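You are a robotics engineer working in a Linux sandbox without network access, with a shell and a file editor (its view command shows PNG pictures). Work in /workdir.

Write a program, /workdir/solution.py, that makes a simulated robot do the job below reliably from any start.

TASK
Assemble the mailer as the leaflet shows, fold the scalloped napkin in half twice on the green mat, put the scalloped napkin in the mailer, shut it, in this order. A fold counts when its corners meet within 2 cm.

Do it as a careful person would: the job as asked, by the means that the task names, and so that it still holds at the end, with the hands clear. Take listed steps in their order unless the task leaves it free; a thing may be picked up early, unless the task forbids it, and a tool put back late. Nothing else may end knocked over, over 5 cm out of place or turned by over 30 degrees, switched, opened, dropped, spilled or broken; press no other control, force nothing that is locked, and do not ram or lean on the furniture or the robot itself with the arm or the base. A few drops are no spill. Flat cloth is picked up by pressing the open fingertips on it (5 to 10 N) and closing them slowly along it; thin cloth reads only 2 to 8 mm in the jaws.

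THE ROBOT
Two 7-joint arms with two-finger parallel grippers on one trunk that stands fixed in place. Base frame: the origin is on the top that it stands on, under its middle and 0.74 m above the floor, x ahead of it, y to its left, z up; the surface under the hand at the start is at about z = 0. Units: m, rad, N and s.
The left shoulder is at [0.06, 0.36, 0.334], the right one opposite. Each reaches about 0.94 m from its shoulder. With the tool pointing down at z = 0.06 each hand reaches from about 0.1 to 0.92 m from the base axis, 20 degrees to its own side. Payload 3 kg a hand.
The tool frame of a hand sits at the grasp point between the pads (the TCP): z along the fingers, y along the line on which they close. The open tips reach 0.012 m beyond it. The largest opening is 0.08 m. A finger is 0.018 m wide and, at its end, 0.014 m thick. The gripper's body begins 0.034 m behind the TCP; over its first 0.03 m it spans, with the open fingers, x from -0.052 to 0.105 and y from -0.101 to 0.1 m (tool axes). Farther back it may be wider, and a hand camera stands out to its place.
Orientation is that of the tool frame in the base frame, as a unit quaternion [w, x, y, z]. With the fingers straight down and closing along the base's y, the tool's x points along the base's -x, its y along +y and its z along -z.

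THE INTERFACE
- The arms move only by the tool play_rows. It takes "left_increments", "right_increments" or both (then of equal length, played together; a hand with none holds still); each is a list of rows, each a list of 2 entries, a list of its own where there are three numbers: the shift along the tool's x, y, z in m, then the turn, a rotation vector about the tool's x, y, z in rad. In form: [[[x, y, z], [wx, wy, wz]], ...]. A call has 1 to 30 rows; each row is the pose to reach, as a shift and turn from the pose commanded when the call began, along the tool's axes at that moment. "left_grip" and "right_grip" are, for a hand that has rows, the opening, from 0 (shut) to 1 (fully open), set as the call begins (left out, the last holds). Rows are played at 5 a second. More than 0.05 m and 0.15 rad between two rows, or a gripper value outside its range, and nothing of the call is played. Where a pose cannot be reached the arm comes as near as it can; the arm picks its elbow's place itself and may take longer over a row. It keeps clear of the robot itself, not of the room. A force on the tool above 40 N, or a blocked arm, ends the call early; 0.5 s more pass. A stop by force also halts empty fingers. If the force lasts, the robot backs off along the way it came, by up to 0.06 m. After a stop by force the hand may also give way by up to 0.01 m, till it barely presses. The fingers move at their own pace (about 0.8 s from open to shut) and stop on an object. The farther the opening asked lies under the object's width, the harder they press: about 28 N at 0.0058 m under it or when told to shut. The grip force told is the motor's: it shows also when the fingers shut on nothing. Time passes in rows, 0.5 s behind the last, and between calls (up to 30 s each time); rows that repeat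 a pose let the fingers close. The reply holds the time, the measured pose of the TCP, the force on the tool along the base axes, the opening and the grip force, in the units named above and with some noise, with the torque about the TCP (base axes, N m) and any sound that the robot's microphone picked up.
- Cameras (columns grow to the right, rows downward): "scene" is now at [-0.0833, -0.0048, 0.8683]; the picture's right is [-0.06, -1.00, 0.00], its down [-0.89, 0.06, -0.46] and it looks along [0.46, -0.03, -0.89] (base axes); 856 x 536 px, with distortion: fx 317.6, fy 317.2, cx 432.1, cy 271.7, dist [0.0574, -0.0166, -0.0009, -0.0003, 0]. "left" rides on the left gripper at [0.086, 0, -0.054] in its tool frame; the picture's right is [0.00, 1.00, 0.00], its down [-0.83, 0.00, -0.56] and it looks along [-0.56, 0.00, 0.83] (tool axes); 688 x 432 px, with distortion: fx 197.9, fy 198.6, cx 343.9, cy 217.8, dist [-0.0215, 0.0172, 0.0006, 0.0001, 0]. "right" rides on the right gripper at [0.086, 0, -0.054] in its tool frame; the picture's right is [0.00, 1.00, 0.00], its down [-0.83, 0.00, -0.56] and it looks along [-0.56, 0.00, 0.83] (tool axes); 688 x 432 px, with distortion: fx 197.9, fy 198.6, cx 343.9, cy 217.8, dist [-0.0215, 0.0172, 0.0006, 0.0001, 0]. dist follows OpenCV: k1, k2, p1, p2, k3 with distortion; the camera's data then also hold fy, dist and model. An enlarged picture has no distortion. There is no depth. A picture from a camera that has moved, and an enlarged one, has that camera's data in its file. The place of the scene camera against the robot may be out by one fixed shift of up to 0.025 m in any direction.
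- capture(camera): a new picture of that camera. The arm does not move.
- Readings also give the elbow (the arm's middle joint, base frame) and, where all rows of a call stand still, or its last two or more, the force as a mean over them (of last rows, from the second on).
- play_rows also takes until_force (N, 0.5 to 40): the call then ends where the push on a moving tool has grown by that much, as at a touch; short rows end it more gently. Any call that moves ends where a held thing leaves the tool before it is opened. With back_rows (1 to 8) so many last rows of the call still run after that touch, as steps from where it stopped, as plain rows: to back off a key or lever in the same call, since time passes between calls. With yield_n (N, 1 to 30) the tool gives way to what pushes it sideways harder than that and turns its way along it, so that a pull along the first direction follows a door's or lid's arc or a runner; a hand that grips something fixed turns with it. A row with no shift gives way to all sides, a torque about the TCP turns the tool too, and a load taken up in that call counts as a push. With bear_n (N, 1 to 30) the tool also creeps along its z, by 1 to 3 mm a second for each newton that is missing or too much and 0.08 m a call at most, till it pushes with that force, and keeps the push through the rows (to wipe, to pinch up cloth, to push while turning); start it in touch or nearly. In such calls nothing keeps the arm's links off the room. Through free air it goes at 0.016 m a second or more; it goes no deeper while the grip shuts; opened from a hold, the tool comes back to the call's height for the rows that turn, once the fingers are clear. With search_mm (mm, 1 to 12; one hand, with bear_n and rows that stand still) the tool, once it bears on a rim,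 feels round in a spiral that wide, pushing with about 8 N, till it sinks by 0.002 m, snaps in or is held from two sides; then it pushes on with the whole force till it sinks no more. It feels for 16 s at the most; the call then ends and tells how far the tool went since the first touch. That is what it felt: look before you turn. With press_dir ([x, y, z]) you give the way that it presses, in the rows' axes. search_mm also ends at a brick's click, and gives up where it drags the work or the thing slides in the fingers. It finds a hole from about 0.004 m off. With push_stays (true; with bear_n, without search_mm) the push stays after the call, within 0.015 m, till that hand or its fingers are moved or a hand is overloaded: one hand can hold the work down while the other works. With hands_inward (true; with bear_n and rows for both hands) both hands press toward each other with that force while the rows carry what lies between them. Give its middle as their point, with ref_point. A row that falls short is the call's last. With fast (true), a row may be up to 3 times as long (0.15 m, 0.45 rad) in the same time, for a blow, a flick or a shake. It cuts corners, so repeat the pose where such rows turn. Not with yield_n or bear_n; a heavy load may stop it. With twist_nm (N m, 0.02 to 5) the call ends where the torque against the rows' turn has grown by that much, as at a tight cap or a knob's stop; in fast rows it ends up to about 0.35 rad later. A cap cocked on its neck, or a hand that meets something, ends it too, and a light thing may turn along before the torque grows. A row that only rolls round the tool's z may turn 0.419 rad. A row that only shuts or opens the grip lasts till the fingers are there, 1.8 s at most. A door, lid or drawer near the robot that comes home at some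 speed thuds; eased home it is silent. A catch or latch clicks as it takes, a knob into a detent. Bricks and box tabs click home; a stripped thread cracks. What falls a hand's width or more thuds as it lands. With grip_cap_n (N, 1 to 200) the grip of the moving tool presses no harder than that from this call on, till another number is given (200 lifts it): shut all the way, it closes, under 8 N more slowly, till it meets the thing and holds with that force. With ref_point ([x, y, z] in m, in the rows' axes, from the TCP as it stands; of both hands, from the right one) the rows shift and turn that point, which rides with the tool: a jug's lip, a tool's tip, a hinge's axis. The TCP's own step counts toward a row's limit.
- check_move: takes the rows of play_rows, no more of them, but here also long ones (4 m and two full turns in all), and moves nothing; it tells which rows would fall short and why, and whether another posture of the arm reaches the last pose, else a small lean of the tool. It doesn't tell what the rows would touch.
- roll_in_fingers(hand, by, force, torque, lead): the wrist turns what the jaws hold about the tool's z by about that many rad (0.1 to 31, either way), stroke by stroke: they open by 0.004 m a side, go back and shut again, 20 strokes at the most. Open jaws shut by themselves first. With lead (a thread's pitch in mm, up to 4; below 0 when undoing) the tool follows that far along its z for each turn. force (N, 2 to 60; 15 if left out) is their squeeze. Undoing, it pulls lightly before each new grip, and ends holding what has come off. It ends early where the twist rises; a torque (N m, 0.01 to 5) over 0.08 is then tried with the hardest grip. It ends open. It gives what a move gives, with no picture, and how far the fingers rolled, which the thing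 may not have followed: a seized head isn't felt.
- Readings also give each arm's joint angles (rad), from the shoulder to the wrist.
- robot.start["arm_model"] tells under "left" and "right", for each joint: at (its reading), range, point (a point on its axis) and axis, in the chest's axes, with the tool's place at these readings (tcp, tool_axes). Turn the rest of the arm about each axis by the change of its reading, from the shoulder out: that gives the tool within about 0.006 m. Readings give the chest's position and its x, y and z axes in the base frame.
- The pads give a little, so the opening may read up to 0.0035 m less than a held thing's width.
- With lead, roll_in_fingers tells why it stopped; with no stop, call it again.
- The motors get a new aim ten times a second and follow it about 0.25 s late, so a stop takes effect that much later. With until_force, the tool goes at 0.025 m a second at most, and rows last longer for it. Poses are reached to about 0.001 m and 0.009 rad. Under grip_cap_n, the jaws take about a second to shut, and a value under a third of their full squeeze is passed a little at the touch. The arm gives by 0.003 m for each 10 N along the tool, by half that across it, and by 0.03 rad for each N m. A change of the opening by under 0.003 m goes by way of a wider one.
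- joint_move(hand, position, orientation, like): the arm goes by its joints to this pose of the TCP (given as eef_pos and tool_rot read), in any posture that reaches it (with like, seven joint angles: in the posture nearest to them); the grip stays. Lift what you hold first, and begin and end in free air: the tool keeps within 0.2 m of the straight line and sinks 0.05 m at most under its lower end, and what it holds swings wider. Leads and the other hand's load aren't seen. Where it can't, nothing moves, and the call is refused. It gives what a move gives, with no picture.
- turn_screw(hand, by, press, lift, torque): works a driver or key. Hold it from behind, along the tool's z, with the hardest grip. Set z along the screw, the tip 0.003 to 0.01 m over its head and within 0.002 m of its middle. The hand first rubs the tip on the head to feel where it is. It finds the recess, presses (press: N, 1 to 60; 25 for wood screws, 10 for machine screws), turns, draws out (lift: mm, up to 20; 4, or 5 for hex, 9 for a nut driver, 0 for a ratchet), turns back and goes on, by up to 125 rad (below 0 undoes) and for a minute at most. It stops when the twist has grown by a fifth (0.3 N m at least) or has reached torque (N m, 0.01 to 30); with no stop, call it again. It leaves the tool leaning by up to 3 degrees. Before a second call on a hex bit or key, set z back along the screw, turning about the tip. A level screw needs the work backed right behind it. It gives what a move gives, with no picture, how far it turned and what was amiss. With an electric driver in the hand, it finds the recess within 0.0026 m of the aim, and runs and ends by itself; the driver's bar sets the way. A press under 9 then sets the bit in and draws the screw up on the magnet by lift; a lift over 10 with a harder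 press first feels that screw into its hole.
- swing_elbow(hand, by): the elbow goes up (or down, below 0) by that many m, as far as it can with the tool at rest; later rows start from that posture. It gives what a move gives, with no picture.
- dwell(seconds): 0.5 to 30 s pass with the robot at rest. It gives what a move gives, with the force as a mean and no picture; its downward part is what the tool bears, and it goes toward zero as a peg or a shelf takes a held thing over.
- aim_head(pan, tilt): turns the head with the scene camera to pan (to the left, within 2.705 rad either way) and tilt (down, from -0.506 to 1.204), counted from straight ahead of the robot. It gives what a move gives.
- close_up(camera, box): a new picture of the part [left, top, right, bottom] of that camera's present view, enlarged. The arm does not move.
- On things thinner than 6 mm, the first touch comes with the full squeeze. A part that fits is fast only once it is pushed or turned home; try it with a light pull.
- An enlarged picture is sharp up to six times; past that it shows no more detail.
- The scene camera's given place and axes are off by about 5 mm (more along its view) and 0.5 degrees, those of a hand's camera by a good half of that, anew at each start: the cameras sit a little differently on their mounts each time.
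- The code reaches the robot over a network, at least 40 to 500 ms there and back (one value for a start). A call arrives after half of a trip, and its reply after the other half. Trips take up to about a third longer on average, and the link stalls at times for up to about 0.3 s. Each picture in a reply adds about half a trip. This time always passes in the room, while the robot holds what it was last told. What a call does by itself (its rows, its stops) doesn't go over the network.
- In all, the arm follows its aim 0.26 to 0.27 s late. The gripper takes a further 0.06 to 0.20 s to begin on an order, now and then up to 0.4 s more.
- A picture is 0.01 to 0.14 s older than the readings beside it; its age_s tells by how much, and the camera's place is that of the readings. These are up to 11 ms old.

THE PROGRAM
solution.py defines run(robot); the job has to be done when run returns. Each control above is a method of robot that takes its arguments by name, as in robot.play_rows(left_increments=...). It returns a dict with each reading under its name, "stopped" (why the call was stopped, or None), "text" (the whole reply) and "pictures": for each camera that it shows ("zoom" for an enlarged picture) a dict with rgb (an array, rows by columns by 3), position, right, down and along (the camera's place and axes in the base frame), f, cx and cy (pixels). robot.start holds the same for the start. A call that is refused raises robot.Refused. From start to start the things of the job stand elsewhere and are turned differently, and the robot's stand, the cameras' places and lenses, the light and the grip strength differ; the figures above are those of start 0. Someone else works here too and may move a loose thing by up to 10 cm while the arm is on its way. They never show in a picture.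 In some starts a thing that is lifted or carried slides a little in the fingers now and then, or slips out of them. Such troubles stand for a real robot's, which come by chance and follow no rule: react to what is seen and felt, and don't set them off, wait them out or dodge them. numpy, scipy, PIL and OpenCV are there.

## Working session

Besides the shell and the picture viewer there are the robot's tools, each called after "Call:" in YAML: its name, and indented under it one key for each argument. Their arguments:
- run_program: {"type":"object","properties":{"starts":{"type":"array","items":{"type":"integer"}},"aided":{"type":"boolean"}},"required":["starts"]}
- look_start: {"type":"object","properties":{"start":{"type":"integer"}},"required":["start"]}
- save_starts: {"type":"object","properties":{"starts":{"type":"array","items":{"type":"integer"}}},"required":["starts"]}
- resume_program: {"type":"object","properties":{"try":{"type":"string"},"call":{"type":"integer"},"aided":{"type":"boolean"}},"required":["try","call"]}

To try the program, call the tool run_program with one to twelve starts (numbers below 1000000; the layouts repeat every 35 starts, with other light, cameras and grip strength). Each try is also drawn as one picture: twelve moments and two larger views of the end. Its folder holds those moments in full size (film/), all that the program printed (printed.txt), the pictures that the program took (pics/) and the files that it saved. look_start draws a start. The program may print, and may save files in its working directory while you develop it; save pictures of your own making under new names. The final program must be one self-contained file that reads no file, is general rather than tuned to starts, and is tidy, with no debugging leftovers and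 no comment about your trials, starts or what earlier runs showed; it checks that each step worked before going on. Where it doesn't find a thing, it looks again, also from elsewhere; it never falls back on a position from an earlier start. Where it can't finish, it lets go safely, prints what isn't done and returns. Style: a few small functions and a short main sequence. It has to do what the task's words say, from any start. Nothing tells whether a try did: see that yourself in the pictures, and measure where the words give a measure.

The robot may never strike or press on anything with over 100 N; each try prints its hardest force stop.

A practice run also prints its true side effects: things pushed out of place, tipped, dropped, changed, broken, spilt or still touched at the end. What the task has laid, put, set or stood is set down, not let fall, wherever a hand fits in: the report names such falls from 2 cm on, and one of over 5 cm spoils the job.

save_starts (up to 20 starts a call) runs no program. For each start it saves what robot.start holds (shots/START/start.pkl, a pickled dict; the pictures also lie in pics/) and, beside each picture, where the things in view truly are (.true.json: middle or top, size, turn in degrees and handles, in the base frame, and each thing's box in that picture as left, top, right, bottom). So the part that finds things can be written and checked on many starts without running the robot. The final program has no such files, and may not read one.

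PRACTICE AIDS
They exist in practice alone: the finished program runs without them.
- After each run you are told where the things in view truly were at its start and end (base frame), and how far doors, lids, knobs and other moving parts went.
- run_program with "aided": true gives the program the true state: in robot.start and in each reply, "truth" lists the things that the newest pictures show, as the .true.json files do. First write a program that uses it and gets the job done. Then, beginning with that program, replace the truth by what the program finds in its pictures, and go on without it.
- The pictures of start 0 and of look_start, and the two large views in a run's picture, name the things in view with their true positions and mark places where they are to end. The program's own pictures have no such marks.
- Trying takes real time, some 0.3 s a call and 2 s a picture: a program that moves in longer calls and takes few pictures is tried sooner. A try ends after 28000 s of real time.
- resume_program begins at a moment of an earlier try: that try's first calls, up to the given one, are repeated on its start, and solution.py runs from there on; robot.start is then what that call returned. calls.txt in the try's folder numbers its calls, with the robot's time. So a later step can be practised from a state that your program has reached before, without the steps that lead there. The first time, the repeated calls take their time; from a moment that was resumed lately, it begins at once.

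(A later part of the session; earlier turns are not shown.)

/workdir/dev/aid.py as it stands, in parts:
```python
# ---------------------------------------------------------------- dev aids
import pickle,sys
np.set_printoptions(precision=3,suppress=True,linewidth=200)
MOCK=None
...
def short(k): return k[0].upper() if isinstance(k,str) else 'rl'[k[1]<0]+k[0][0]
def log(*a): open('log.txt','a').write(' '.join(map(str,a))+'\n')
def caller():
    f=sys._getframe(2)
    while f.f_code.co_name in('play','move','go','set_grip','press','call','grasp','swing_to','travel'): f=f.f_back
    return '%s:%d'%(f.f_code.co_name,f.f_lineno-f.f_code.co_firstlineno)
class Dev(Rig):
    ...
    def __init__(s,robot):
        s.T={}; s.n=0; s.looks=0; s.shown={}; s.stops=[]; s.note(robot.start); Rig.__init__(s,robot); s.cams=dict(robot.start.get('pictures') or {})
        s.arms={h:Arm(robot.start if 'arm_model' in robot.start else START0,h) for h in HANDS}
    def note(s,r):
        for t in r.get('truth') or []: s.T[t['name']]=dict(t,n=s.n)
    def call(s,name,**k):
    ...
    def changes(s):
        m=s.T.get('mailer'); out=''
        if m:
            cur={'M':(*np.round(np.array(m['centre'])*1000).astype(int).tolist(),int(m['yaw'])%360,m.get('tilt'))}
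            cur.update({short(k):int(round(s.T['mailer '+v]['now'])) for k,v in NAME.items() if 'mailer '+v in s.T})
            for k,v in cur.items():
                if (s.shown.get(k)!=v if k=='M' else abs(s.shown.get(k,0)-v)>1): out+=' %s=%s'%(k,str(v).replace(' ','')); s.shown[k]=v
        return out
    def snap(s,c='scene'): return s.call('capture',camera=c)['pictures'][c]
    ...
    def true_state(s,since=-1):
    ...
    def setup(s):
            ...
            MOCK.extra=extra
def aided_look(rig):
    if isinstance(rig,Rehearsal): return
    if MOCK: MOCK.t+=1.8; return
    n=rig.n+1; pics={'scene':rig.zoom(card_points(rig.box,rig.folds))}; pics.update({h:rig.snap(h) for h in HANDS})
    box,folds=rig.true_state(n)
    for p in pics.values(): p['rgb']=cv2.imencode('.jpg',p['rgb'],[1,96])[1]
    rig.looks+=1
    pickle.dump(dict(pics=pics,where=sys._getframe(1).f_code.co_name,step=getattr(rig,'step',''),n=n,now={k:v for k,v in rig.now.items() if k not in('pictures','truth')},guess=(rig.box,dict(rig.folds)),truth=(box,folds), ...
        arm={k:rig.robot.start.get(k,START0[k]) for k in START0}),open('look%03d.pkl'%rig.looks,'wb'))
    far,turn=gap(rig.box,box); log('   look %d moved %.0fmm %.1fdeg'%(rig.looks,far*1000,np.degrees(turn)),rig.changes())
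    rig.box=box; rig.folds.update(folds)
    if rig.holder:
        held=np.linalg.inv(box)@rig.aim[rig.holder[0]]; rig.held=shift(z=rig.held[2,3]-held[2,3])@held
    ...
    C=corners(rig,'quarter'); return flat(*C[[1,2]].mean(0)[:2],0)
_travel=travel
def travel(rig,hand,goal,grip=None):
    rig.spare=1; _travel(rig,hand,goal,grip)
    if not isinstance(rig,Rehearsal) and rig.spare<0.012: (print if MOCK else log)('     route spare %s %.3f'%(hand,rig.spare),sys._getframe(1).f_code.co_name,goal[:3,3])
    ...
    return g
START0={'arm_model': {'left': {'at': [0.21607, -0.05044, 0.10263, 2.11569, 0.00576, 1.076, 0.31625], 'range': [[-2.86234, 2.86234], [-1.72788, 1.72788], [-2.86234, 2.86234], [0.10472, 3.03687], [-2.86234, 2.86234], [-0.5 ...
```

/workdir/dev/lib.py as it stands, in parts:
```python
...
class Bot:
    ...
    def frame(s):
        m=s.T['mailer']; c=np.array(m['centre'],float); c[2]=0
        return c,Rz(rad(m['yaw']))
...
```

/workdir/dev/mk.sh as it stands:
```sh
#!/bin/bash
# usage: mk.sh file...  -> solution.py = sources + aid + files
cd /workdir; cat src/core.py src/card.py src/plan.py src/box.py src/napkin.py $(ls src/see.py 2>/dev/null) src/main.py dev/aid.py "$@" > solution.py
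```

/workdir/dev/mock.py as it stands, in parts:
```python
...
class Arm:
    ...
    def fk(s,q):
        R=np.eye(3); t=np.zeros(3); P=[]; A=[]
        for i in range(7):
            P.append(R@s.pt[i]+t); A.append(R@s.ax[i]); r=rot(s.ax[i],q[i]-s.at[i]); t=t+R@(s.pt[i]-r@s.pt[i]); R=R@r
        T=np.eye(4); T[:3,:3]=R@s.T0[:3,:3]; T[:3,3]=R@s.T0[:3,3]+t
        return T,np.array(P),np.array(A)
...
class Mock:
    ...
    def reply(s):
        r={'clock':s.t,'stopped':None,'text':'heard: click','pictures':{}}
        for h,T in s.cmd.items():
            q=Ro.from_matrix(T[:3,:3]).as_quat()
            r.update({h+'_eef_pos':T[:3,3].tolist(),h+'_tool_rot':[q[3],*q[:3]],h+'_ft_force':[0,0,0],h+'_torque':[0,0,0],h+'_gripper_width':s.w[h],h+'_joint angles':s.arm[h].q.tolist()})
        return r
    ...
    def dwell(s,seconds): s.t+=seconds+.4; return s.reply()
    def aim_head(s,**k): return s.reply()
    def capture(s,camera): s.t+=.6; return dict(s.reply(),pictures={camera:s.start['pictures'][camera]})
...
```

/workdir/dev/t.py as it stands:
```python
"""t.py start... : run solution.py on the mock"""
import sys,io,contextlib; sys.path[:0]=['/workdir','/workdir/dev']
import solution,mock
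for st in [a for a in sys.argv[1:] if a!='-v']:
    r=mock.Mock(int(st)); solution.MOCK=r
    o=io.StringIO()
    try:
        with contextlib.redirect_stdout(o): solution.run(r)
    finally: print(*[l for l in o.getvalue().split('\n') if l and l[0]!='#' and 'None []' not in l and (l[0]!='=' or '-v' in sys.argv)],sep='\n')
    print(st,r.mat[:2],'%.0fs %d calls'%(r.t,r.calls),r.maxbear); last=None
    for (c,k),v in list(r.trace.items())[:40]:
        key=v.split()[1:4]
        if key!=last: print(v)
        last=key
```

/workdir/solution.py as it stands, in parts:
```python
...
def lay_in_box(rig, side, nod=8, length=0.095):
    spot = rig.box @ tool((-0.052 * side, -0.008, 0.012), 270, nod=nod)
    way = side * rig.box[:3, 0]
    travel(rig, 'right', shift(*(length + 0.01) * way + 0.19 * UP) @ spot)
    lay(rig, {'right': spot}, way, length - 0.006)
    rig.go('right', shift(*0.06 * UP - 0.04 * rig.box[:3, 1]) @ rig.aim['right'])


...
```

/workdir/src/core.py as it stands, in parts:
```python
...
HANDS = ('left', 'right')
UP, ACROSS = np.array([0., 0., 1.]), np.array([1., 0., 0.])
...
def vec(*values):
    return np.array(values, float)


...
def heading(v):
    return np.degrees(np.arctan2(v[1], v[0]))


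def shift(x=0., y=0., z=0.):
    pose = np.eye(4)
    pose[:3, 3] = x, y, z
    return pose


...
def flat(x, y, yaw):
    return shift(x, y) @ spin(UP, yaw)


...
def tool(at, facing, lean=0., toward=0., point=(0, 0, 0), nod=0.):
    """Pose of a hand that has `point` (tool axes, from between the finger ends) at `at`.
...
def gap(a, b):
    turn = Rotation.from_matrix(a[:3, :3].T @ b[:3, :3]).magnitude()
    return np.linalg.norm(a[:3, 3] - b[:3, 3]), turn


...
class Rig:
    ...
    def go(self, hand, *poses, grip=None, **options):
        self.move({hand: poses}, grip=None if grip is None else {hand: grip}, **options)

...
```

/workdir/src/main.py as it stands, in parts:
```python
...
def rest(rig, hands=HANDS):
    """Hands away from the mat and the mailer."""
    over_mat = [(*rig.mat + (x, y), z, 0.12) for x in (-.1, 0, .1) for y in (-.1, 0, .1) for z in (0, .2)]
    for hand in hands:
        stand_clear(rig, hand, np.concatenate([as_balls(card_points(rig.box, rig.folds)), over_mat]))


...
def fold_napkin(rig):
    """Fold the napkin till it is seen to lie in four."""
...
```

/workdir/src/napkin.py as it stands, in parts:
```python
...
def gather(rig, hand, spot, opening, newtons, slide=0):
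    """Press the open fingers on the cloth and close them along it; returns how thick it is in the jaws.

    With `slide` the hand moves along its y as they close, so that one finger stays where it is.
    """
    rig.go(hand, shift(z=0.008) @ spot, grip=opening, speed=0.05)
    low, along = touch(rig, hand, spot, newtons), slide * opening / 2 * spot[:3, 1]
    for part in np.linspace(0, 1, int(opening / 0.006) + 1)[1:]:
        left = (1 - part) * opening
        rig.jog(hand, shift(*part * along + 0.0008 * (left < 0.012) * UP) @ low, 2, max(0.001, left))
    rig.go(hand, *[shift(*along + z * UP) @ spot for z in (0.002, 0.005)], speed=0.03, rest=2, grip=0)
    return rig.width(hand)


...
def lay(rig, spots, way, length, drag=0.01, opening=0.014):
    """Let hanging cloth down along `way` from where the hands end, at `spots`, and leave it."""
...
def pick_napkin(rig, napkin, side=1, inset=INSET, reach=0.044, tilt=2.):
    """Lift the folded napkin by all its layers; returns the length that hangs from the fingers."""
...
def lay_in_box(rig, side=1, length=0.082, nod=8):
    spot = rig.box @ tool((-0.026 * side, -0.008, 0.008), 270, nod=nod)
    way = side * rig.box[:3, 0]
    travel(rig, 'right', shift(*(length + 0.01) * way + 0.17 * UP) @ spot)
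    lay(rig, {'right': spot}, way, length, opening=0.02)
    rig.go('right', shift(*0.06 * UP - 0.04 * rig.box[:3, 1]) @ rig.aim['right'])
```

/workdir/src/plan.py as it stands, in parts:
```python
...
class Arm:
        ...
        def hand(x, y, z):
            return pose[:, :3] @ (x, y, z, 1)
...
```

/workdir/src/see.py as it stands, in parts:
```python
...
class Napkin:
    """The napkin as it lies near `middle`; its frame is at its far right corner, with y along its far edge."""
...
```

```bash
cd /workdir && cp dev/aid.py dev/aid_old.py && python3 - <<'EOF'
s=open('dev/aid.py').read()
a=s.index('def aided_look'); b=s.index('_travel=travel')
new='''RESCUE=True
_take_view=take_view
def take_view(rig,camera,points=None):
    v=_take_view(rig,camera,points); p=dict(rig.cams['zoom' if points is not None else camera]); p['rgb']=cv2.imencode('.jpg',p['rgb'],[1,96])[1]
    rig.shots.append((camera,p,{k:x for k,x in rig.now.items() if k not in('pictures','truth')})); return v
_sight=sight
def sight(rig,views,creases):
    rig.last=s=_sight(rig,views,creases); return s
_look=look
def look(rig,creases=(),elsewhere=True):
    if isinstance(rig,Rehearsal): return
    if MOCK: MOCK.t+=1.8; return
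    n=rig.n+1; rig.shots=[]; rig.looks+=1; t=time.process_time()
    before=dict(guess=(rig.box,dict(rig.folds)),seen=dict(rig.seen),skew=rig.skew.copy(),sure=rig.sure,clicked=set(rig.clicked),holder=rig.holder,mat=rig.mat,step=rig.step,where=sys._getframe(1).f_code.co_name,n=n,arm={k:rig.robot.start[k] for k in START0})
    try: _look(rig,creases,elsewhere); err=None
    except Failed as e: err=e
    box,folds=rig.true_state(n); pickle.dump(dict(before,shots=rig.shots,truth=(box,folds),T=rig.T),open('look%03d.pkl'%rig.looks,'wb'))
    e=np.linalg.inv(box)@rig.box; s=rig.last; far=np.hypot(*e[:2,3])
    bad={short(k):(round(v),round(rig.folds[k])) for k,v in folds.items() if abs(rig.folds[k]-v)>(9 if k[0] not in('top','inner') else 30)}
    log('   look %d pics %d err %.1f,%.1f,%.1f share %.2f doubt %.1f moved %.0f cpu %.1f'%(rig.looks,len(rig.shots),*1000*e[:2,3],heading(e[:,0]),s.share,1000*s.doubt,1000*gap(before['guess'][0],box)[0],time.process_time()-t),str(bad or '').replace(' ','').replace("'",''),err or '',rig.changes())
    if RESCUE and rig.looks>4 and (err or far>.008 or any(abs(a-b)>20 for a,b in bad.values())):
        print('RESCUE%d'%rig.looks,end=' '); rig.box=box; rig.folds.update(folds); rig.seen=dict(rig.folds)
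    elif err: raise err
def corners(rig,tag):
    if MOCK: return
    if rig.T['scalloped napkin']['n']<rig.n-1: rig.snap()
    C=np.array(rig.T['scalloped napkin']['own_corners'])
    print('#%d'%rig.n,tag,str(np.round((C-[*rig.mat,0])*1000).astype(int).tolist()).replace(' ',''),'span %.0f'%(1000*np.linalg.norm(C[:,None]-C,axis=2).max()))
    return C
_look_at_napkin=look_at_napkin
def look_at_napkin(rig,hand,middle,*a):
    if MOCK:
        travel(rig,hand,tool((*middle,.2),180)); rig.nl=k=getattr(rig,'nl',-1)+1; n=Napkin.__new__(Napkin); n.size=vec(*[(.245,.245),(.122,.245),(.125,.13)][min(k,2)]); n.spread=np.zeros(2)
        n.frame=flat(*rig.mat+((.118,-.123),(.098,-.12),(.1,-.135))[min(k,2)],0); n.middle=rig.mat; n.points=np.array([(-x,y) for x in np.arange(0,n.size[0],.005) for y in(0,n.size[1])]); return n
    rig.shots=[]
    try: n=_look_at_napkin(rig,hand,middle,*a)
    finally: pickle.dump(dict(shots=rig.shots,T=rig.T,skew=rig.skew,mat=rig.mat,middle=middle,a=a,arm={k:rig.robot.start[k] for k in START0}),open('nap%03d.pkl'%rig.n,'wb'))
    C=np.array(rig.T['scalloped napkin']['own_corners'])[:,:2]; L=1000*(C-n.frame[:2,3])@n.frame[:2,:2]; f=lambda v:str(np.round(v).astype(int).tolist()).replace(' ','')
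    print('\\n#%d size%s spread%s yaw%.0f true%s span%.0f'%(rig.n,f(1000*n.size),f(1000*n.spread),heading(n.frame[:,0]),f(L),np.linalg.norm(L[:,None]-L,axis=2).max()),end=' '); return n
_gather=gather
def gather(rig,hand,*a):
    k=len(rig.stops); w=_gather(rig,hand,*a)
    if MOCK: return .003
    print('%s%sw%.1f'%(hand[0],'!'*(len(rig.stops)-k),1000*w),end=' '); return w
_survey=survey
def survey(rig):
    if MOCK: return rig.setup()
    _survey(rig); m=rig.T['green mat']['top']; l=rig.T['mailer leaflet']['centre']
    print('mat err',1000*(rig.mat-m[:2]),'leaflet',1000*(vec(*rig.leaflet)-(l[0]-.097,l[1]-.215)),'skew',1000*rig.skew[0,:3],'%.0fs'%rig.now['clock'])
'''
s=s[:a]+new+s[b:]
s=s.replace("import pickle,sys","import pickle,sys,time").replace("'grasp','swing_to','travel')","'grasp','swing_to','travel','jog')")
s=s.replace("        s.arms={h:Arm(robot.start if 'arm_model' in robot.start else START0,h) for h in HANDS}\n","        s.shots=[]\n")
s=s[:s.index('START0={')]+"START0=('arm_model','chest position')\n"
open('dev/aid.py','w').write(s)
def sub(path,a,b,n=1):
    s=open(path).read(); assert s.count(a)>=1,(path,a); open(path,'w').write(s.replace(a,b,n))
sub('src/napkin.py','''    rig.go(hand, shift(z=0.008) @ spot, grip=opening, speed=0.05)
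''','''    if hand == 'left' and rig.now['left_elbow'][2] > 0.53 and SOFT:     # a steep forearm chatters on the table
        rig.call('swing_elbow', hand=hand, by=-SOFT)
    rig.go(hand, shift(z=0.008) @ spot, grip=opening, speed=0.05)
''')
sub('src/napkin.py','-0.008, 0.008), 270','-0.008, 0.012), 270')
sub('dev/mock.py',"    def aim_head(","    def swing_elbow(s,**k): return s.reply()\n    def aim_head(")
sub('dev/mock.py',"h+'_joint angles':s.arm[h].q.tolist()","h+'_joint angles':s.arm[h].q.tolist(),h+'_elbow':s.arm[h].fk(s.arm[h].q)[1][3].tolist()")
EOF
cat > dev/n15.py <<'EOF'
SOFT=.15
V=[(1,.05,.044,2.,.01),(-1,.05,.044,2.,.01),(1,.03,.044,2.,.02),(1,.05,.044,1.2,.028),(-1,.035,.044,2.,.01),(1,.05,.044,2.,.028)]
KEY={133:(0,.15),114:(1,.15),70:(2,.15),181:(3,.1),87:(4,.15),216:(5,.15),137:(0,.2),179:(1,.1),204:(2,.15),84:(3,.15),118:(4,.15),273:(5,.15)}
@guarded
def run(r):
    global SOFT
    yaw=r.T['mailer']['yaw']%360 if 'mailer' in r.T else 133; k,SOFT=KEY[min(KEY,key=lambda k:abs(k-yaw))]
    survey(r); fold_napkin(r); rest(r,['left'])
    for v in(V[k],V[(k+1)%6]):
        for attempt in range(2):
            n=look_at_napkin(r,'right',r.mat); print(v,end=' ')
            try: length=pick_napkin(r,n,*v[:4]); break
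            except Failed: pass
        else: return
        side=v[0]; way=vec(0,-side,0)
        spot=tool((r.mat[0]+.08-v[1],r.mat[1]-.05+side*.03,.012),180); travel(r,'right',shift(*(length+v[4])*way+.14*UP)@spot)
        lay(r,{'right':spot},way,length,v[4],.02)
    look_at_napkin(r,'right',r.mat)
_swing=Dev.call
def _c(s,name,**k):
    r=_swing(s,name,**k)
    if name=='swing_elbow' and not MOCK: print('elbow',np.round(r['left_elbow'],2),end=' ')
    return r
Dev.call=_c
EOF
dev/mk.sh dev/n15.py && python3 dev/t.py 0 8 22 20 4
```

```text
     route spare left 0.001 stand_clear [0.38  0.36  0.312]
(1, 0.05, 0.044, 2.0, 0.01) (-1, 0.05, 0.044, 2.0, 0.01) stops
0 [0.37 0.08] 227s 137 calls 0
(-1, 0.035, 0.044, 2.0, 0.01) (1, 0.05, 0.044, 2.0, 0.028) stops
8 [0.37 0.23] 228s 135 calls 0
(1, 0.05, 0.044, 2.0, 0.028) (1, 0.05, 0.044, 2.0, 0.01) stops
22 [0.37 0.28] 227s 135 calls 0
(1, 0.05, 0.044, 2.0, 0.028) (1, 0.05, 0.044, 2.0, 0.01) stops
20 [0.32 0.03] 229s 136 calls 0
!25 fold_napkin>fold_by_ridge>pinch>gather>gather>_c arms -0.002 [0.32 0.11 0.03] q[-0.1  0.5  0.9  2.8  0.9 -0.2 -1.8]
!26 fold_napkin>fold_by_ridge>pinch>gather>gather>touch>_c arms -0.005 [0.32 0.11 0.02] q[-0.1  0.5  0.9  2.8  0.9 -0.3 -1.8]
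!27 fold_napkin>fold_by_ridge>pinch>gather>gather>touch>jog>_c arms -0.006 [0.32 0.11 0.02] q[-0.1  0.6  0.9  2.8  0.9 -0.3 -1.8]
!28 fold_napkin>fold_by_ridge>pinch>gather>gather>touch>jog>_c arms -0.007 [0.32 0.11 0.02] q[-0.1  0.6  0.9  2.8  0.9 -0.3 -1.8]
!29 fold_napkin>fold_by_ridge>pinch>gather>gather>touch>jog>_c arms -0.008 [0.32 0.11 0.02] q[-0.1  0.6  0.9  2.8  0.9 -0.3 -1.8]
!32 fold_napkin>fold_by_ridge>pinch>gather>gather>touch>jog>_c arms -0.007 [0.32 0.11 0.01] q[-0.1  0.6  0.9  2.8  0.9 -0.3 -1.8]
!34 fold_napkin>fold_by_ridge>pinch>gather>gather>jog>_c arms -0.007 [0.32 0.11 0.01] q[-0.1  0.6  0.9  2.8  0.9 -0.3 -1.8]
!35 fold_napkin>fold_by_ridge>pinch>gather>gather>jog>_c arms -0.006 [0.32 0.11 0.01] q[-0.1  0.6  0.9  2.8  0.9 -0.3 -1.8]
!38 fold_napkin>fold_by_ridge>pinch>gather>gather>_c arms -0.006 [0.32 0.11 0.02] q[-0.1  0.6  0.9  2.8  0.9 -0.3 -1.8]
!39 fold_napkin>fold_by_ridge>_c arms -0.007 [0.32 0.11 0.04] q[-0.1  0.5  0.9  2.8  1.  -0.2 -1.8]
!40 fold_napkin>fold_by_ridge>lay>_c arms -0.007 [0.33 0.11 0.06] q[ 0.1  0.2  0.8  2.8  1.1  0.  -1.9]
!41 fold_napkin>fold_by_ridge>lay>_c arms -0.035 [0.31 0.11 0.02] q[-0.2  0.6  1.   2.7  1.1 -0.3 -2. ]
!42 fold_napkin>fold_by_ridge>lay>_c arms -0.033 [0.31 0.11 0.03] q[-0.1  0.5  1.   2.8  1.1 -0.3 -2. ]
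(1, 0.03, 0.044, 2.0, 0.02) (1, 0.05, 0.044, 1.2, 0.028) stops
4 [0.32 0.13] 228s 135 calls 0
!39 fold_napkin>fold_by_ridge>_c l reach -0.023 [0.4  0.21 0.13] q[-0.8  0.7  1.3  2.4  2.4 -0.6 -3.6]
!40 fold_napkin>fold_by_ridge>lay>_c l reach -0.061 [0.44 0.21 0.14] q[-0.8  0.7  1.3  2.3  2.3 -0.6 -3.6]
```

Call:
run_program:
  starts: [0,1,2,5,8,22,10,27,4,6,7,20]
  aided: true

```text
start 0: the program ran to its end; ended at 32 s after 25 calls; force stops 0; side effects: none; picture: runs/068_start0/film.png
truly, at the start (base frame, m): mailer middle [0.413, -0.335, 0.002], turned 133.0 degrees; scalloped napkin middle [0.366, 0.079, 0.003], its own corners [[0.237, 0.201, 0.004], [0.243, -0.044, 0.004], [0.49, -0.039, 0.004], [0.484, 0.205, 0.004]], 100% lying open; green mat top [0.37, 0.08, 0.003], turned -90.0 degrees; mailer inside top [0.41, -0.338, 0.003], turned 133.0 degrees; mailer leaflet middle [0.647, 0.063, 0.133], turned -90.0 degrees; mailer left outer wall middle [0.497, -0.425, 0.002], turned to 0.0 degrees (shut 90.0, open 0.0); mailer front wall middle [0.494, -0.26, 0.002], turned to 0.0 degrees (shut 90.0, open 0.0); mailer back wall middle [0.332, -0.41, 0.002], turned to -0.0 degrees (shut 90.0, open 0.0); mailer left wall top middle [0.515, -0.445, 0.002], turned to 0.0 degrees (shut 90.0, open 0.0); mailer right outer wall middle [0.33, -0.245, 0.002], turned to 0.0 degrees (shut 90.0, open 0.0); mailer left inner wall middle [0.534, -0.464, 0.002], turned to 0.0 degrees (shut 90.0, open 0.0); mailer left front ear middle [0.584, -0.358, 0.002], turned to -0.0 degrees (shut 90.0, open 0.0); mailer left back ear middle [0.425, -0.507, 0.002], turned to 0.0 degrees (shut 90.0, open 0.0); mailer right wall top middle [0.311, -0.225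, 0.002], turned to 0.0 degrees (shut 90.0, open 0.0); mailer right front ear middle [0.402, -0.163, 0.002], turned to -0.0 degrees (shut 90.0, open 0.0); mailer right back ear middle [0.242, -0.312, 0.002], turned to 0.0 degrees (shut 90.0, open 0.0)
truly, at the end (base frame, m): mailer middle [0.413, -0.335, 0.002], turned 133.0 degrees; scalloped napkin middle [0.366, 0.079, 0.003], its own corners [[0.237, 0.201, 0.004], [0.243, -0.044, 0.004], [0.49, -0.039, 0.004], [0.484, 0.205, 0.004]], 100% lying open; green mat top [0.37, 0.08, 0.003], turned -90.0 degrees; mailer inside top [0.41, -0.338, 0.003], turned 133.0 degrees; mailer back wall middle [0.332, -0.41, 0.002], turned to -0.0 degrees (shut 90.0, open 0.0); mailer right back ear middle [0.242, -0.312, 0.002], turned to 0.0 degrees (shut 90.0, open 0.0); mailer right outer wall middle [0.33, -0.245, 0.002], turned to 0.0 degrees (shut 90.0, open 0.0); mailer right wall top middle [0.311, -0.225, 0.002], turned to 0.0 degrees (shut 90.0, open 0.0); mailer lid middle [0.253, -0.485, 0.002], turned to 0.0 degrees (shut 90.0, open 0.0); mailer right inner wall middle [0.293, -0.206, 0.002], turned to 0.0 degrees (shut 90.0, open 0.0); mailer right lid wing middle [0.177, -0.412, 0.002], turned to 0.0 degrees (shut 90.0, open 0.0); mailer left back ear middle [0.425, -0.507, 0.002], turned to 0.0 degrees (shut 90.0, open 0.0); mailer left outer wall middle [0.497, -0.425, 0.002], turned to 0.0 degrees (shut 90.0, open 0.0); mailer front wall middle [0.494, -0.26, 0.002], turned to 0.0 degrees (shut 90.0, open 0.0); mailer right front ear middle [0.402, -0.163, 0.002], turned to -0.0 degrees (shut 90.0, open 0.0); mailer left lid wing middle [0.32, -0.565, 0.002], turned to 0.0 degrees (shut 90.0, open 0.0)
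truly, parts that move: mailer left outer wall turns from 90 (shut) to 0 (open) degrees: 0 at the start, 0 to 0 on the way, 0 at the end; mailer front wall turns from 90 (shut) to 0 (open) degrees: 0 at the start, 0 to 0 on the way, 0 at the end; mailer back wall turns from 90 (shut) to 0 (open) degrees: -0 at the start, -0 to -0 on the way, -0 at the end; mailer left wall top turns from 90 (shut) to 0 (open) degrees: 0 at the start, 0 to 0 on the way, 0 at the end; mailer right outer wall turns from 90 (shut) to 0 (open) degrees: 0 at the start, 0 to 0 on the way, 0 at the end; mailer left inner wall turns from 90 (shut) to 0 (open) degrees: 0 at the start, 0 to 0 on the way, 0 at the end; mailer left front ear turns from 90 (shut) to 0 (open) degrees: -0 at the start, -0 to -0 on the way, -0 at the end; mailer left back ear turns from 90 (shut) to 0 (open) degrees: 0 at the start, 0 to 0 on the way, 0 at the end
mat err [-1.  1.] leaflet [-18.   5.] skew [-9.792 -6.474  4.113] 31s

FAILED the right hand has no clear way
stops

start 1: the program ran to its end; ended at 219 s after 155 calls; force stops 1, the hardest at 40 N; side effects: none; picture: runs/068_start1/film.png
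truly, at the start (base frame, m): mailer middle [0.314, -0.428, 0.002], turned 114.0 degrees; scalloped napkin middle [0.366, 0.029, 0.003], its own corners [[0.238, 0.151, 0.004], [0.244, -0.094, 0.004], [0.49, -0.089, 0.004], [0.484, 0.155, 0.004]], 100% lying open; green mat top [0.37, 0.03, 0.003], turned -90.0 degrees; mailer inside top [0.31, -0.429, 0.003], turned 114.0 degrees; mailer leaflet middle [0.628, 0.073, 0.133], turned -91.0 degrees; mailer front wall middle [0.415, -0.384, 0.002], turned to 0.0 degrees (shut 90.0, open 0.0); mailer right outer wall middle [0.265, -0.316, 0.002], turned to 0.0 degrees (shut 90.0, open 0.0); mailer right front ear middle [0.361, -0.261, 0.002], turned to -0.0 degrees (shut 90.0, open 0.0); mailer left outer wall middle [0.363, -0.54, 0.002], turned to 0.0 degrees (shut 90.0, open 0.0); mailer right wall top middle [0.254, -0.29, 0.002], turned to 0.0 degrees (shut 90.0, open 0.0); mailer left front ear middle [0.468, -0.507, 0.002], turned to -0.0 degrees (shut 90.0, open 0.0); mailer back wall middle [0.213, -0.472, 0.002], turned to -0.0 degrees (shut 90.0, open 0.0); mailer left wall top middle [0.374, -0.565, 0.002], turned to 0.0 degrees (shut 90.0, open 0.0); mailer right inner wall middle [0.243, -0.266, 0.002], turned to 0.0 degrees (shut 90.0, open 0.0); mailer left inner wall middle [0.385, -0.59, 0.002], turned to 0.0 degrees (shut 90.0, open 0.0); mailer right back ear middle [0.16, -0.349, 0.002], turned to 0.0 degrees (shut 90.0, open 0.0)
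truly, at the end (base frame, m): mailer middle [0.314, -0.428, 0.002], turned 114.0 degrees; scalloped napkin middle [0.394, -0.023, 0.012], its own corners [[0.445, -0.093, 0.013], [0.43, -0.032, 0.004], [0.421, -0.101, 0.004], [0.446, -0.092, 0.005]], 24% lying open; green mat top [0.37, 0.03, 0.003], turned -90.0 degrees; mailer inside top [0.31, -0.429, 0.003], turned 114.0 degrees; round seal middle [0.437, 0.325, 0.05], turned -90.0 degrees; mailer leaflet middle [0.628, 0.073, 0.133], turned -91.0 degrees; seal block middle [0.465, 0.325, 0.025], turned -90.0 degrees; teal hemmed napkin middle [0.294, 0.336, 0.002], its own corners [[0.229, 0.393, 0.001], [0.228, 0.388, 0.002], [0.233, 0.389, 0.003], [0.234, 0.391, 0.003]], 27% lying open; mailer right front ear middle [0.361, -0.261, 0.002], turned to -0.0 degrees (shut 90.0, open 0.0); purple hemmed napkin middle [0.454, 0.481, 0.002], its own corners [[0.391, 0.541, 0.001], [0.39, 0.535, 0.002], [0.395, 0.536, 0.003], [0.396, 0.538, 0.003]], 27% lying open; green hemmed napkin middle [0.289, 0.496, 0.002], its own corners [[0.231, 0.56, 0.001], [0.229, 0.554, 0.002], [0.234, 0.555, 0.003], [0.235, 0.557, 0.003]], 27% lying open; mailer right inner wall middle [0.243, -0.266, 0.002], turned to 0.0 degrees (shut 90.0, open 0.0); mailer right wall top middle [0.254, -0.29, 0.002], turned to 0.0 degrees (shut 90.0, open 0.0); mailer right outer wall middle [0.265, -0.316, 0.002], turned to 0.0 degrees (shut 90.0, open 0.0)
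truly, parts that move: mailer front wall turns from 90 (shut) to 0 (open) degrees: 0 at the start, 0 to 0 on the way, 0 at the end; mailer right outer wall turns from 90 (shut) to 0 (open) degrees: 0 at the start, 0 to 0 on the way, 0 at the end; mailer right front ear turns from 90 (shut) to 0 (open) degrees: -0 at the start, -0 to -0 on the way, -0 at the end; mailer left outer wall turns from 90 (shut) to 0 (open) degrees: 0 at the start, 0 to 0 on the way, 0 at the end; mailer right wall top turns from 90 (shut) to 0 (open) degrees: 0 at the start, 0 to 0 on the way, 0 at the end; mailer left front ear turns from 90 (shut) to 0 (open) degrees: -0 at the start, -0 to -0 on the way, -0 at the end; mailer back wall turns from 90 (shut) to 0 (open) degrees: -0 at the start, -0 to -0 on the way, -0 at the end; mailer left wall top turns from 90 (shut) to 0 (open) degrees: 0 at the start, 0 to 0 on the way, 0 at the end
mat err [-3.  1.] leaflet [-1.  3.] skew [-5.984 -8.145 16.638] 27s

#32 size[259,257] spread[7,7] yaw2 true[[-249,251],[-251,6],[-5,2],[-3,246]] span348 r!w1.9 elbow [0.29 0.41 0.56] lw1.7 
#68 size[131,265] spread[20,14] yaw4 true[[-2,246],[-4,2],[-23,-9],[-2,234]] span256 rw2.6 
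#94 size[141,140] spread[12,7] yaw0 true[[-12,10],[-9,25],[-29,7],[-8,18]] span27 
#96 size[150,144] spread[13,-8] yaw6 true[[-12,11],[-8,25],[-30,10],[-8,18]] span27 (-1, 0.05, 0.044, 2.0, 0.01) rw3.3 
#125 size[136,159] spread[9,-9] yaw-0 true[[-12,8],[-11,62],[-35,9],[-8,10]] span58 (1, 0.03, 0.044, 2.0, 0.02) rw3.0 
#155 size[130,154] spread[9,4] yaw4 true[[-10,7],[-21,69],[-35,1],[-9,8]] span70 stops #43 _c:1

start 2: the program ran to its end; ended at 35 s after 25 calls; force stops 0; side effects: none; picture: runs/068_start2/film.png
truly, at the start (base frame, m): mailer middle [0.329, -0.228, 0.002], turned 70.0 degrees; scalloped napkin middle [0.366, 0.179, 0.003], its own corners [[0.238, 0.3, 0.004], [0.243, 0.056, 0.004], [0.49, 0.06, 0.004], [0.484, 0.305, 0.004]], 100% lying open; green mat top [0.37, 0.18, 0.003], turned -90.0 degrees; mailer inside top [0.325, -0.227, 0.003], turned 70.0 degrees; mailer leaflet middle [0.628, 0.223, 0.133], turned -88.0 degrees; mailer front wall middle [0.433, -0.266, 0.002], turned to 0.0 degrees (shut 90.0, open 0.0); mailer left front ear middle [0.385, -0.391, 0.002], turned to -0.0 degrees (shut 90.0, open 0.0); mailer right front ear middle [0.478, -0.14, 0.002], turned to -0.0 degrees (shut 90.0, open 0.0); mailer left outer wall middle [0.287, -0.343, 0.002], turned to 0.0 degrees (shut 90.0, open 0.0); mailer right outer wall middle [0.371, -0.113, 0.002], turned to 0.0 degrees (shut 90.0, open 0.0); mailer left wall top middle [0.277, -0.369, 0.002], turned to 0.0 degrees (shut 90.0, open 0.0); mailer right wall top middle [0.381, -0.087, 0.002], turned to 0.0 degrees (shut 90.0, open 0.0); mailer left inner wall middle [0.268, -0.394, 0.002], turned to 0.0 degrees (shut 90.0, open 0.0); round seal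 middle [0.437, 0.475, 0.05], turned -90.0 degrees; mailer right inner wall middle [0.39, -0.062, 0.002], turned to 0.0 degrees (shut 90.0, open 0.0); seal block middle [0.465, 0.475, 0.025], turned -90.0 degrees
truly, at the end (base frame, m): mailer middle [0.329, -0.228, 0.002], turned 70.0 degrees; scalloped napkin middle [0.366, 0.179, 0.003], its own corners [[0.238, 0.3, 0.004], [0.243, 0.056, 0.004], [0.49, 0.06, 0.004], [0.484, 0.305, 0.004]], 100% lying open; green mat top [0.37, 0.18, 0.003], turned -90.0 degrees; mailer inside top [0.325, -0.227, 0.003], turned 70.0 degrees; mailer back wall middle [0.225, -0.19, 0.002], turned to -0.0 degrees (shut 90.0, open 0.0); mailer left outer wall middle [0.287, -0.343, 0.002], turned to 0.0 degrees (shut 90.0, open 0.0); mailer right outer wall middle [0.371, -0.113, 0.002], turned to 0.0 degrees (shut 90.0, open 0.0); mailer front wall middle [0.433, -0.266, 0.002], turned to 0.0 degrees (shut 90.0, open 0.0); mailer left wall top middle [0.277, -0.369, 0.002], turned to 0.0 degrees (shut 90.0, open 0.0); mailer right wall top middle [0.381, -0.087, 0.002], turned to 0.0 degrees (shut 90.0, open 0.0); mailer left back ear middle [0.18, -0.316, 0.002], turned to 0.0 degrees (shut 90.0, open 0.0); mailer right back ear middle [0.273, -0.065, 0.002], turned to 0.0 degrees (shut 90.0, open 0.0); mailer left inner wall middle [0.268, -0.394, 0.002], turned to 0.0 degrees (shut 90.0, open 0.0); mailer right inner wall middle [0.39, -0.062, 0.002], turned to 0.0 degrees (shut 90.0, open 0.0); mailer lid middle [0.123, -0.152, 0.002], turned to 0.0 degrees (shut 90.0, open 0.0); mailer left front ear middle [0.385, -0.391, 0.002], turned to -0.0 degrees (shut 90.0, open 0.0)
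truly, parts that move: mailer front wall turns from 90 (shut) to 0 (open) degrees: 0 at the start, 0 to 0 on the way, 0 at the end; mailer left front ear turns from 90 (shut) to 0 (open) degrees: -0 at the start, -0 to -0 on the way, -0 at the end; mailer right front ear turns from 90 (shut) to 0 (open) degrees: -0 at the start, -0 to -0 on the way, -0 at the end; mailer left outer wall turns from 90 (shut) to 0 (open) degrees: 0 at the start, 0 to 0 on the way, 0 at the end; mailer right outer wall turns from 90 (shut) to 0 (open) degrees: 0 at the start, 0 to 0 on the way, 0 at the end; mailer left wall top turns from 90 (shut) to 0 (open) degrees: 0 at the start, 0 to 0 on the way, 0 at the end; mailer right wall top turns from 90 (shut) to 0 (open) degrees: 0 at the start, 0 to 0 on the way, 0 at the end; mailer left inner wall turns from 90 (shut) to 0 (open) degrees: 0 at the start, 0 to 0 on the way, 0 at the end
mat err [1. 1.] leaflet [3. 1.] skew [14.515 -3.684  5.476] 33s

FAILED the right hand has no clear way
stops

start 5: the program ran to its end; ended at 33 s after 25 calls; force stops 0; side effects: none; picture: runs/068_start5/film.png
truly, at the start (base frame, m): mailer middle [0.286, -0.244, 0.002], turned -179.0 degrees; scalloped napkin middle [0.366, 0.129, 0.003], its own corners [[0.238, 0.25, 0.004], [0.243, 0.006, 0.004], [0.49, 0.01, 0.004], [0.484, 0.255, 0.004]], 100% lying open; green mat top [0.37, 0.13, 0.003], turned -90.0 degrees; mailer inside top [0.286, -0.248, 0.003], turned -179.0 degrees; mailer leaflet middle [0.64, 0.131, 0.133], turned -88.0 degrees; mailer left back ear middle [0.422, -0.35, 0.002], turned to 0.0 degrees (shut 90.0, open 0.0); mailer left lid wing middle [0.396, -0.466, 0.002], turned to 0.0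 degrees (shut 90.0, open 0.0); mailer left inner wall middle [0.463, -0.24, 0.002], turned to 0.0 degrees (shut 90.0, open 0.0); mailer left wall top middle [0.436, -0.24, 0.002], turned to 0.0 degrees (shut 90.0, open 0.0); mailer left outer wall middle [0.409, -0.241, 0.002], turned to 0.0 degrees (shut 90.0, open 0.0); mailer back wall middle [0.289, -0.355, 0.002], turned to -0.0 degrees (shut 90.0, open 0.0); round seal middle [0.437, 0.425, 0.05], turned -90.0 degrees; mailer lid middle [0.291, -0.463, 0.002], turned to 0.0 degrees (shut 90.0, open 0.0); seal block middle [0.465, 0.425, 0.025], turned -90.0 degrees; mailer left front ear middle [0.417, -0.132, 0.002], turned to -0.0 degrees (shut 90.0, open 0.0); mailer tuck flap middle [0.293, -0.569, 0.002], turned to 0.0 degrees (shut 90.0, open 0.0)
truly, at the end (base frame, m): mailer middle [0.286, -0.244, 0.002], turned -179.0 degrees; scalloped napkin middle [0.366, 0.129, 0.003], its own corners [[0.238, 0.25, 0.004], [0.243, 0.006, 0.004], [0.49, 0.01, 0.004], [0.484, 0.255, 0.004]], 100% lying open; green mat top [0.37, 0.13, 0.003], turned -90.0 degrees; mailer inside top [0.286, -0.248, 0.003], turned -179.0 degrees; mailer back wall middle [0.289, -0.355, 0.002], turned to -0.0 degrees (shut 90.0, open 0.0); mailer right outer wall middle [0.164, -0.247, 0.002], turned to 0.0 degrees (shut 90.0, open 0.0); mailer left outer wall middle [0.409, -0.241, 0.002], turned to 0.0 degrees (shut 90.0, open 0.0); mailer front wall middle [0.284, -0.134, 0.002], turned to 0.0 degrees (shut 90.0, open 0.0); mailer right wall top middle [0.136, -0.247, 0.002], turned to 0.0 degrees (shut 90.0, open 0.0); mailer right back ear middle [0.155, -0.356, 0.002], turned to 0.0 degrees (shut 90.0, open 0.0); mailer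 left wall top middle [0.436, -0.24, 0.002], turned to 0.0 degrees (shut 90.0, open 0.0); mailer left back ear middle [0.422, -0.35, 0.002], turned to 0.0 degrees (shut 90.0, open 0.0); mailer right inner wall middle [0.109, -0.248, 0.002], turned to 0.0 degrees (shut 90.0, open 0.0); mailer left inner wall middle [0.463, -0.24, 0.002], turned to 0.0 degrees (shut 90.0, open 0.0); mailer lid middle [0.291, -0.463, 0.002], turned to 0.0 degrees (shut 90.0, open 0.0); mailer right front ear middle [0.15, -0.138, 0.002], turned to -0.0 degrees (shut 90.0, open 0.0)
truly, parts that move: mailer left back ear turns from 90 (shut) to 0 (open) degrees: 0 at the start, 0 to 0 on the way, 0 at the end; mailer left lid wing turns from 90 (shut) to 0 (open) degrees: 0 at the start, 0 to 0 on the way, 0 at the end; mailer left inner wall turns from 90 (shut) to 0 (open) degrees: 0 at the start, 0 to 0 on the way, 0 at the end; mailer left wall top turns from 90 (shut) to 0 (open) degrees: 0 at the start, 0 to 0 on the way, 0 at the end; mailer left outer wall turns from 90 (shut) to 0 (open) degrees: 0 at the start, 0 to 0 on the way, 0 at the end; mailer back wall turns from 90 (shut) to 0 (open) degrees: -0 at the start, -0 to -0 on the way, -0 at the end; mailer lid turns from 90 (shut) to 0 (open) degrees: 0 at the start, 0 to 0 on the way, 0 at the end; mailer left front ear turns from 90 (shut) to 0 (open) degrees: -0 at the start, -0 to -0 on the way, -0 at the end
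mat err [ 1. -1.] leaflet [-9.  1.] skew [-20.671  13.514   6.205] 32s

FAILED the right hand has no clear way
stops

start 8: the program ran to its end; ended at 240 s after 152 calls; force stops 0; side effects: none; picture: runs/068_start8/film.png
truly, at the start (base frame, m): mailer middle [0.394, -0.209, 0.002], turned 87.0 degrees; scalloped napkin middle [0.366, 0.229, 0.003], its own corners [[0.237, 0.351, 0.004], [0.243, 0.106, 0.004], [0.49, 0.111, 0.004], [0.484, 0.355, 0.004]], 100% lying open; green mat top [0.37, 0.23, 0.003], turned -90.0 degrees; mailer inside top [0.39, -0.209, 0.003], turned 87.0 degrees; mailer leaflet middle [0.631, 0.242, 0.133], turned -88.0 degrees; mailer front wall middle [0.505, -0.215, 0.002], turned to 0.0 degrees (shut 90.0, open 0.0); mailer left front ear middle [0.497, -0.349, 0.002], turned to -0.0 degrees (shut 90.0, open 0.0); mailer left outer wall middle [0.388, -0.331, 0.002], turned to 0.0 degrees (shut 90.0, open 0.0); mailer right front ear middle [0.511, -0.081, 0.002], turned to -0.0 degrees (shut 90.0, open 0.0); mailer left wall top middle [0.387, -0.359, 0.002], turned to 0.0 degrees (shut 90.0, open 0.0); mailer left inner wall middle [0.385, -0.386, 0.002], turned to 0.0 degrees (shut 90.0, open 0.0); mailer right outer wall middle [0.401, -0.087, 0.002], turned to 0.0 degrees (shut 90.0, open 0.0); mailer right wall top middle [0.402, -0.059, 0.002], turned to 0.0 degrees (shut 90.0, open 0.0); mailer back wall middle [0.284, -0.203, 0.002], turned to -0.0 degrees (shut 90.0, open 0.0); mailer right inner wall middle [0.404, -0.033, 0.002], turned to 0.0 degrees (shut 90.0, open 0.0); round seal middle [0.437, 0.525, 0.05], turned -90.0 degrees
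truly, at the end (base frame, m): mailer middle [0.394, -0.209, 0.002], turned 87.0 degrees; scalloped napkin middle [0.386, 0.185, 0.011], its own corners [[0.453, 0.143, 0.02], [0.446, 0.157, 0.004], [0.448, 0.152, 0.004], [0.449, 0.143, 0.017]], 23% lying open; green mat top [0.37, 0.23, 0.003], turned -90.0 degrees; mailer inside top [0.39, -0.209, 0.003], turned 87.0 degrees; round seal middle [0.437, 0.525, 0.05], turned -90.0 degrees; mailer leaflet middle [0.631, 0.242, 0.133], turned -88.0 degrees; seal block middle [0.465, 0.525, 0.025], turned -90.0 degrees; teal hemmed napkin middle [0.294, 0.536, 0.002], its own corners [[0.229, 0.593, 0.001], [0.228, 0.588, 0.002], [0.233, 0.589, 0.003], [0.234, 0.591, 0.003]], 27% lying open; mailer right inner wall middle [0.404, -0.033, 0.002], turned to 0.0 degrees (shut 90.0, open 0.0); mailer right wall top middle [0.402, -0.059, 0.002], turned to 0.0 degrees (shut 90.0, open 0.0); purple hemmed napkin middle [0.454, 0.681, 0.002], its own corners [[0.391, 0.741, 0.001], [0.39, 0.735, 0.002], [0.395, 0.736, 0.003], [0.395, 0.738, 0.003]], 27% lying open; green hemmed napkin middle [0.289, 0.696, 0.002], its own corners [[0.231, 0.76, 0.001], [0.229, 0.754, 0.002], [0.234, 0.755, 0.003], [0.235, 0.757, 0.003]], 27% lying open; mailer right back ear middle [0.292, -0.07, 0.002], turned to 0.0 degrees (shut 90.0, open 0.0); mailer right outer wall middle [0.401, -0.087, 0.002], turned to 0.0 degrees (shut 90.0, open 0.0); mailer right front ear middle [0.511, -0.081, 0.002], turned to -0.0 degrees (shut 90.0, open 0.0); mailer right lid wing middle [0.175, -0.093, 0.002], turned to 0.0 degrees (shut 90.0, open 0.0)
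truly, parts that move: mailer front wall turns from 90 (shut) to 0 (open) degrees: 0 at the start, 0 to 0 on the way, 0 at the end; mailer left front ear turns from 90 (shut) to 0 (open) degrees: -0 at the start, -0 to -0 on the way, -0 at the end; mailer left outer wall turns from 90 (shut) to 0 (open) degrees: 0 at the start, 0 to 0 on the way, 0 at the end; mailer right front ear turns from 90 (shut) to 0 (open) degrees: -0 at the start, -0 to -0 on the way, -0 at the end; mailer left wall top turns from 90 (shut) to 0 (open) degrees: 0 at the start, 0 to 0 on the way, 0 at the end; mailer left inner wall turns from 90 (shut) to 0 (open) degrees: 0 at the start, 0 to 0 on the way, 0 at the end; mailer right outer wall turns from 90 (shut) to 0 (open) degrees: 0 at the start, 0 to 0 on the way, 0 at the end; mailer right wall top turns from 90 (shut) to 0 (open) degrees: 0 at the start, 0 to 0 on the way, 0 at the end
mat err [3. 1.] leaflet [ 2. -2.] skew [19.428  5.962 -4.939] 30s

#28 size[255,256] spread[6,5] yaw2 true[[-250,249],[-252,4],[-4,1],[-3,245]] span349 rw1.7 elbow [0.09 0.08 0.5 ] lw1.6 
#66 size[135,258] spread[5,6] yaw5 true[[-2,244],[-9,-1],[-6,0],[-6,245]] span246 elbow [0.13 0.09 0.51] lw3.0 
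#94 size[140,134] spread[8,5] yaw3 true[[-11,6],[-12,1],[-11,-1],[-14,4]] span7 
#99 size[147,135] spread[6,-9] yaw8 true[[-9,8],[-11,3],[-9,1],[-13,6]] span7 (-1, 0.035, 0.044, 2.0, 0.01) rw3.0 
#126 size[135,132] spread[5,4] yaw-7 true[[-13,10],[-20,12],[-21,9],[-18,8]] span8 (1, 0.05, 0.044, 2.0, 0.028) rw3.5 
#152 size[133,137] spread[6,7] yaw12 true[[-11,11],[-16,26],[-15,21],[-15,12]] span16 stops

start 22: the program ran to its end; ended at 306 s after 191 calls; force stops 0; side effects: post napkin is still touched; picture: runs/068_start22/film.png
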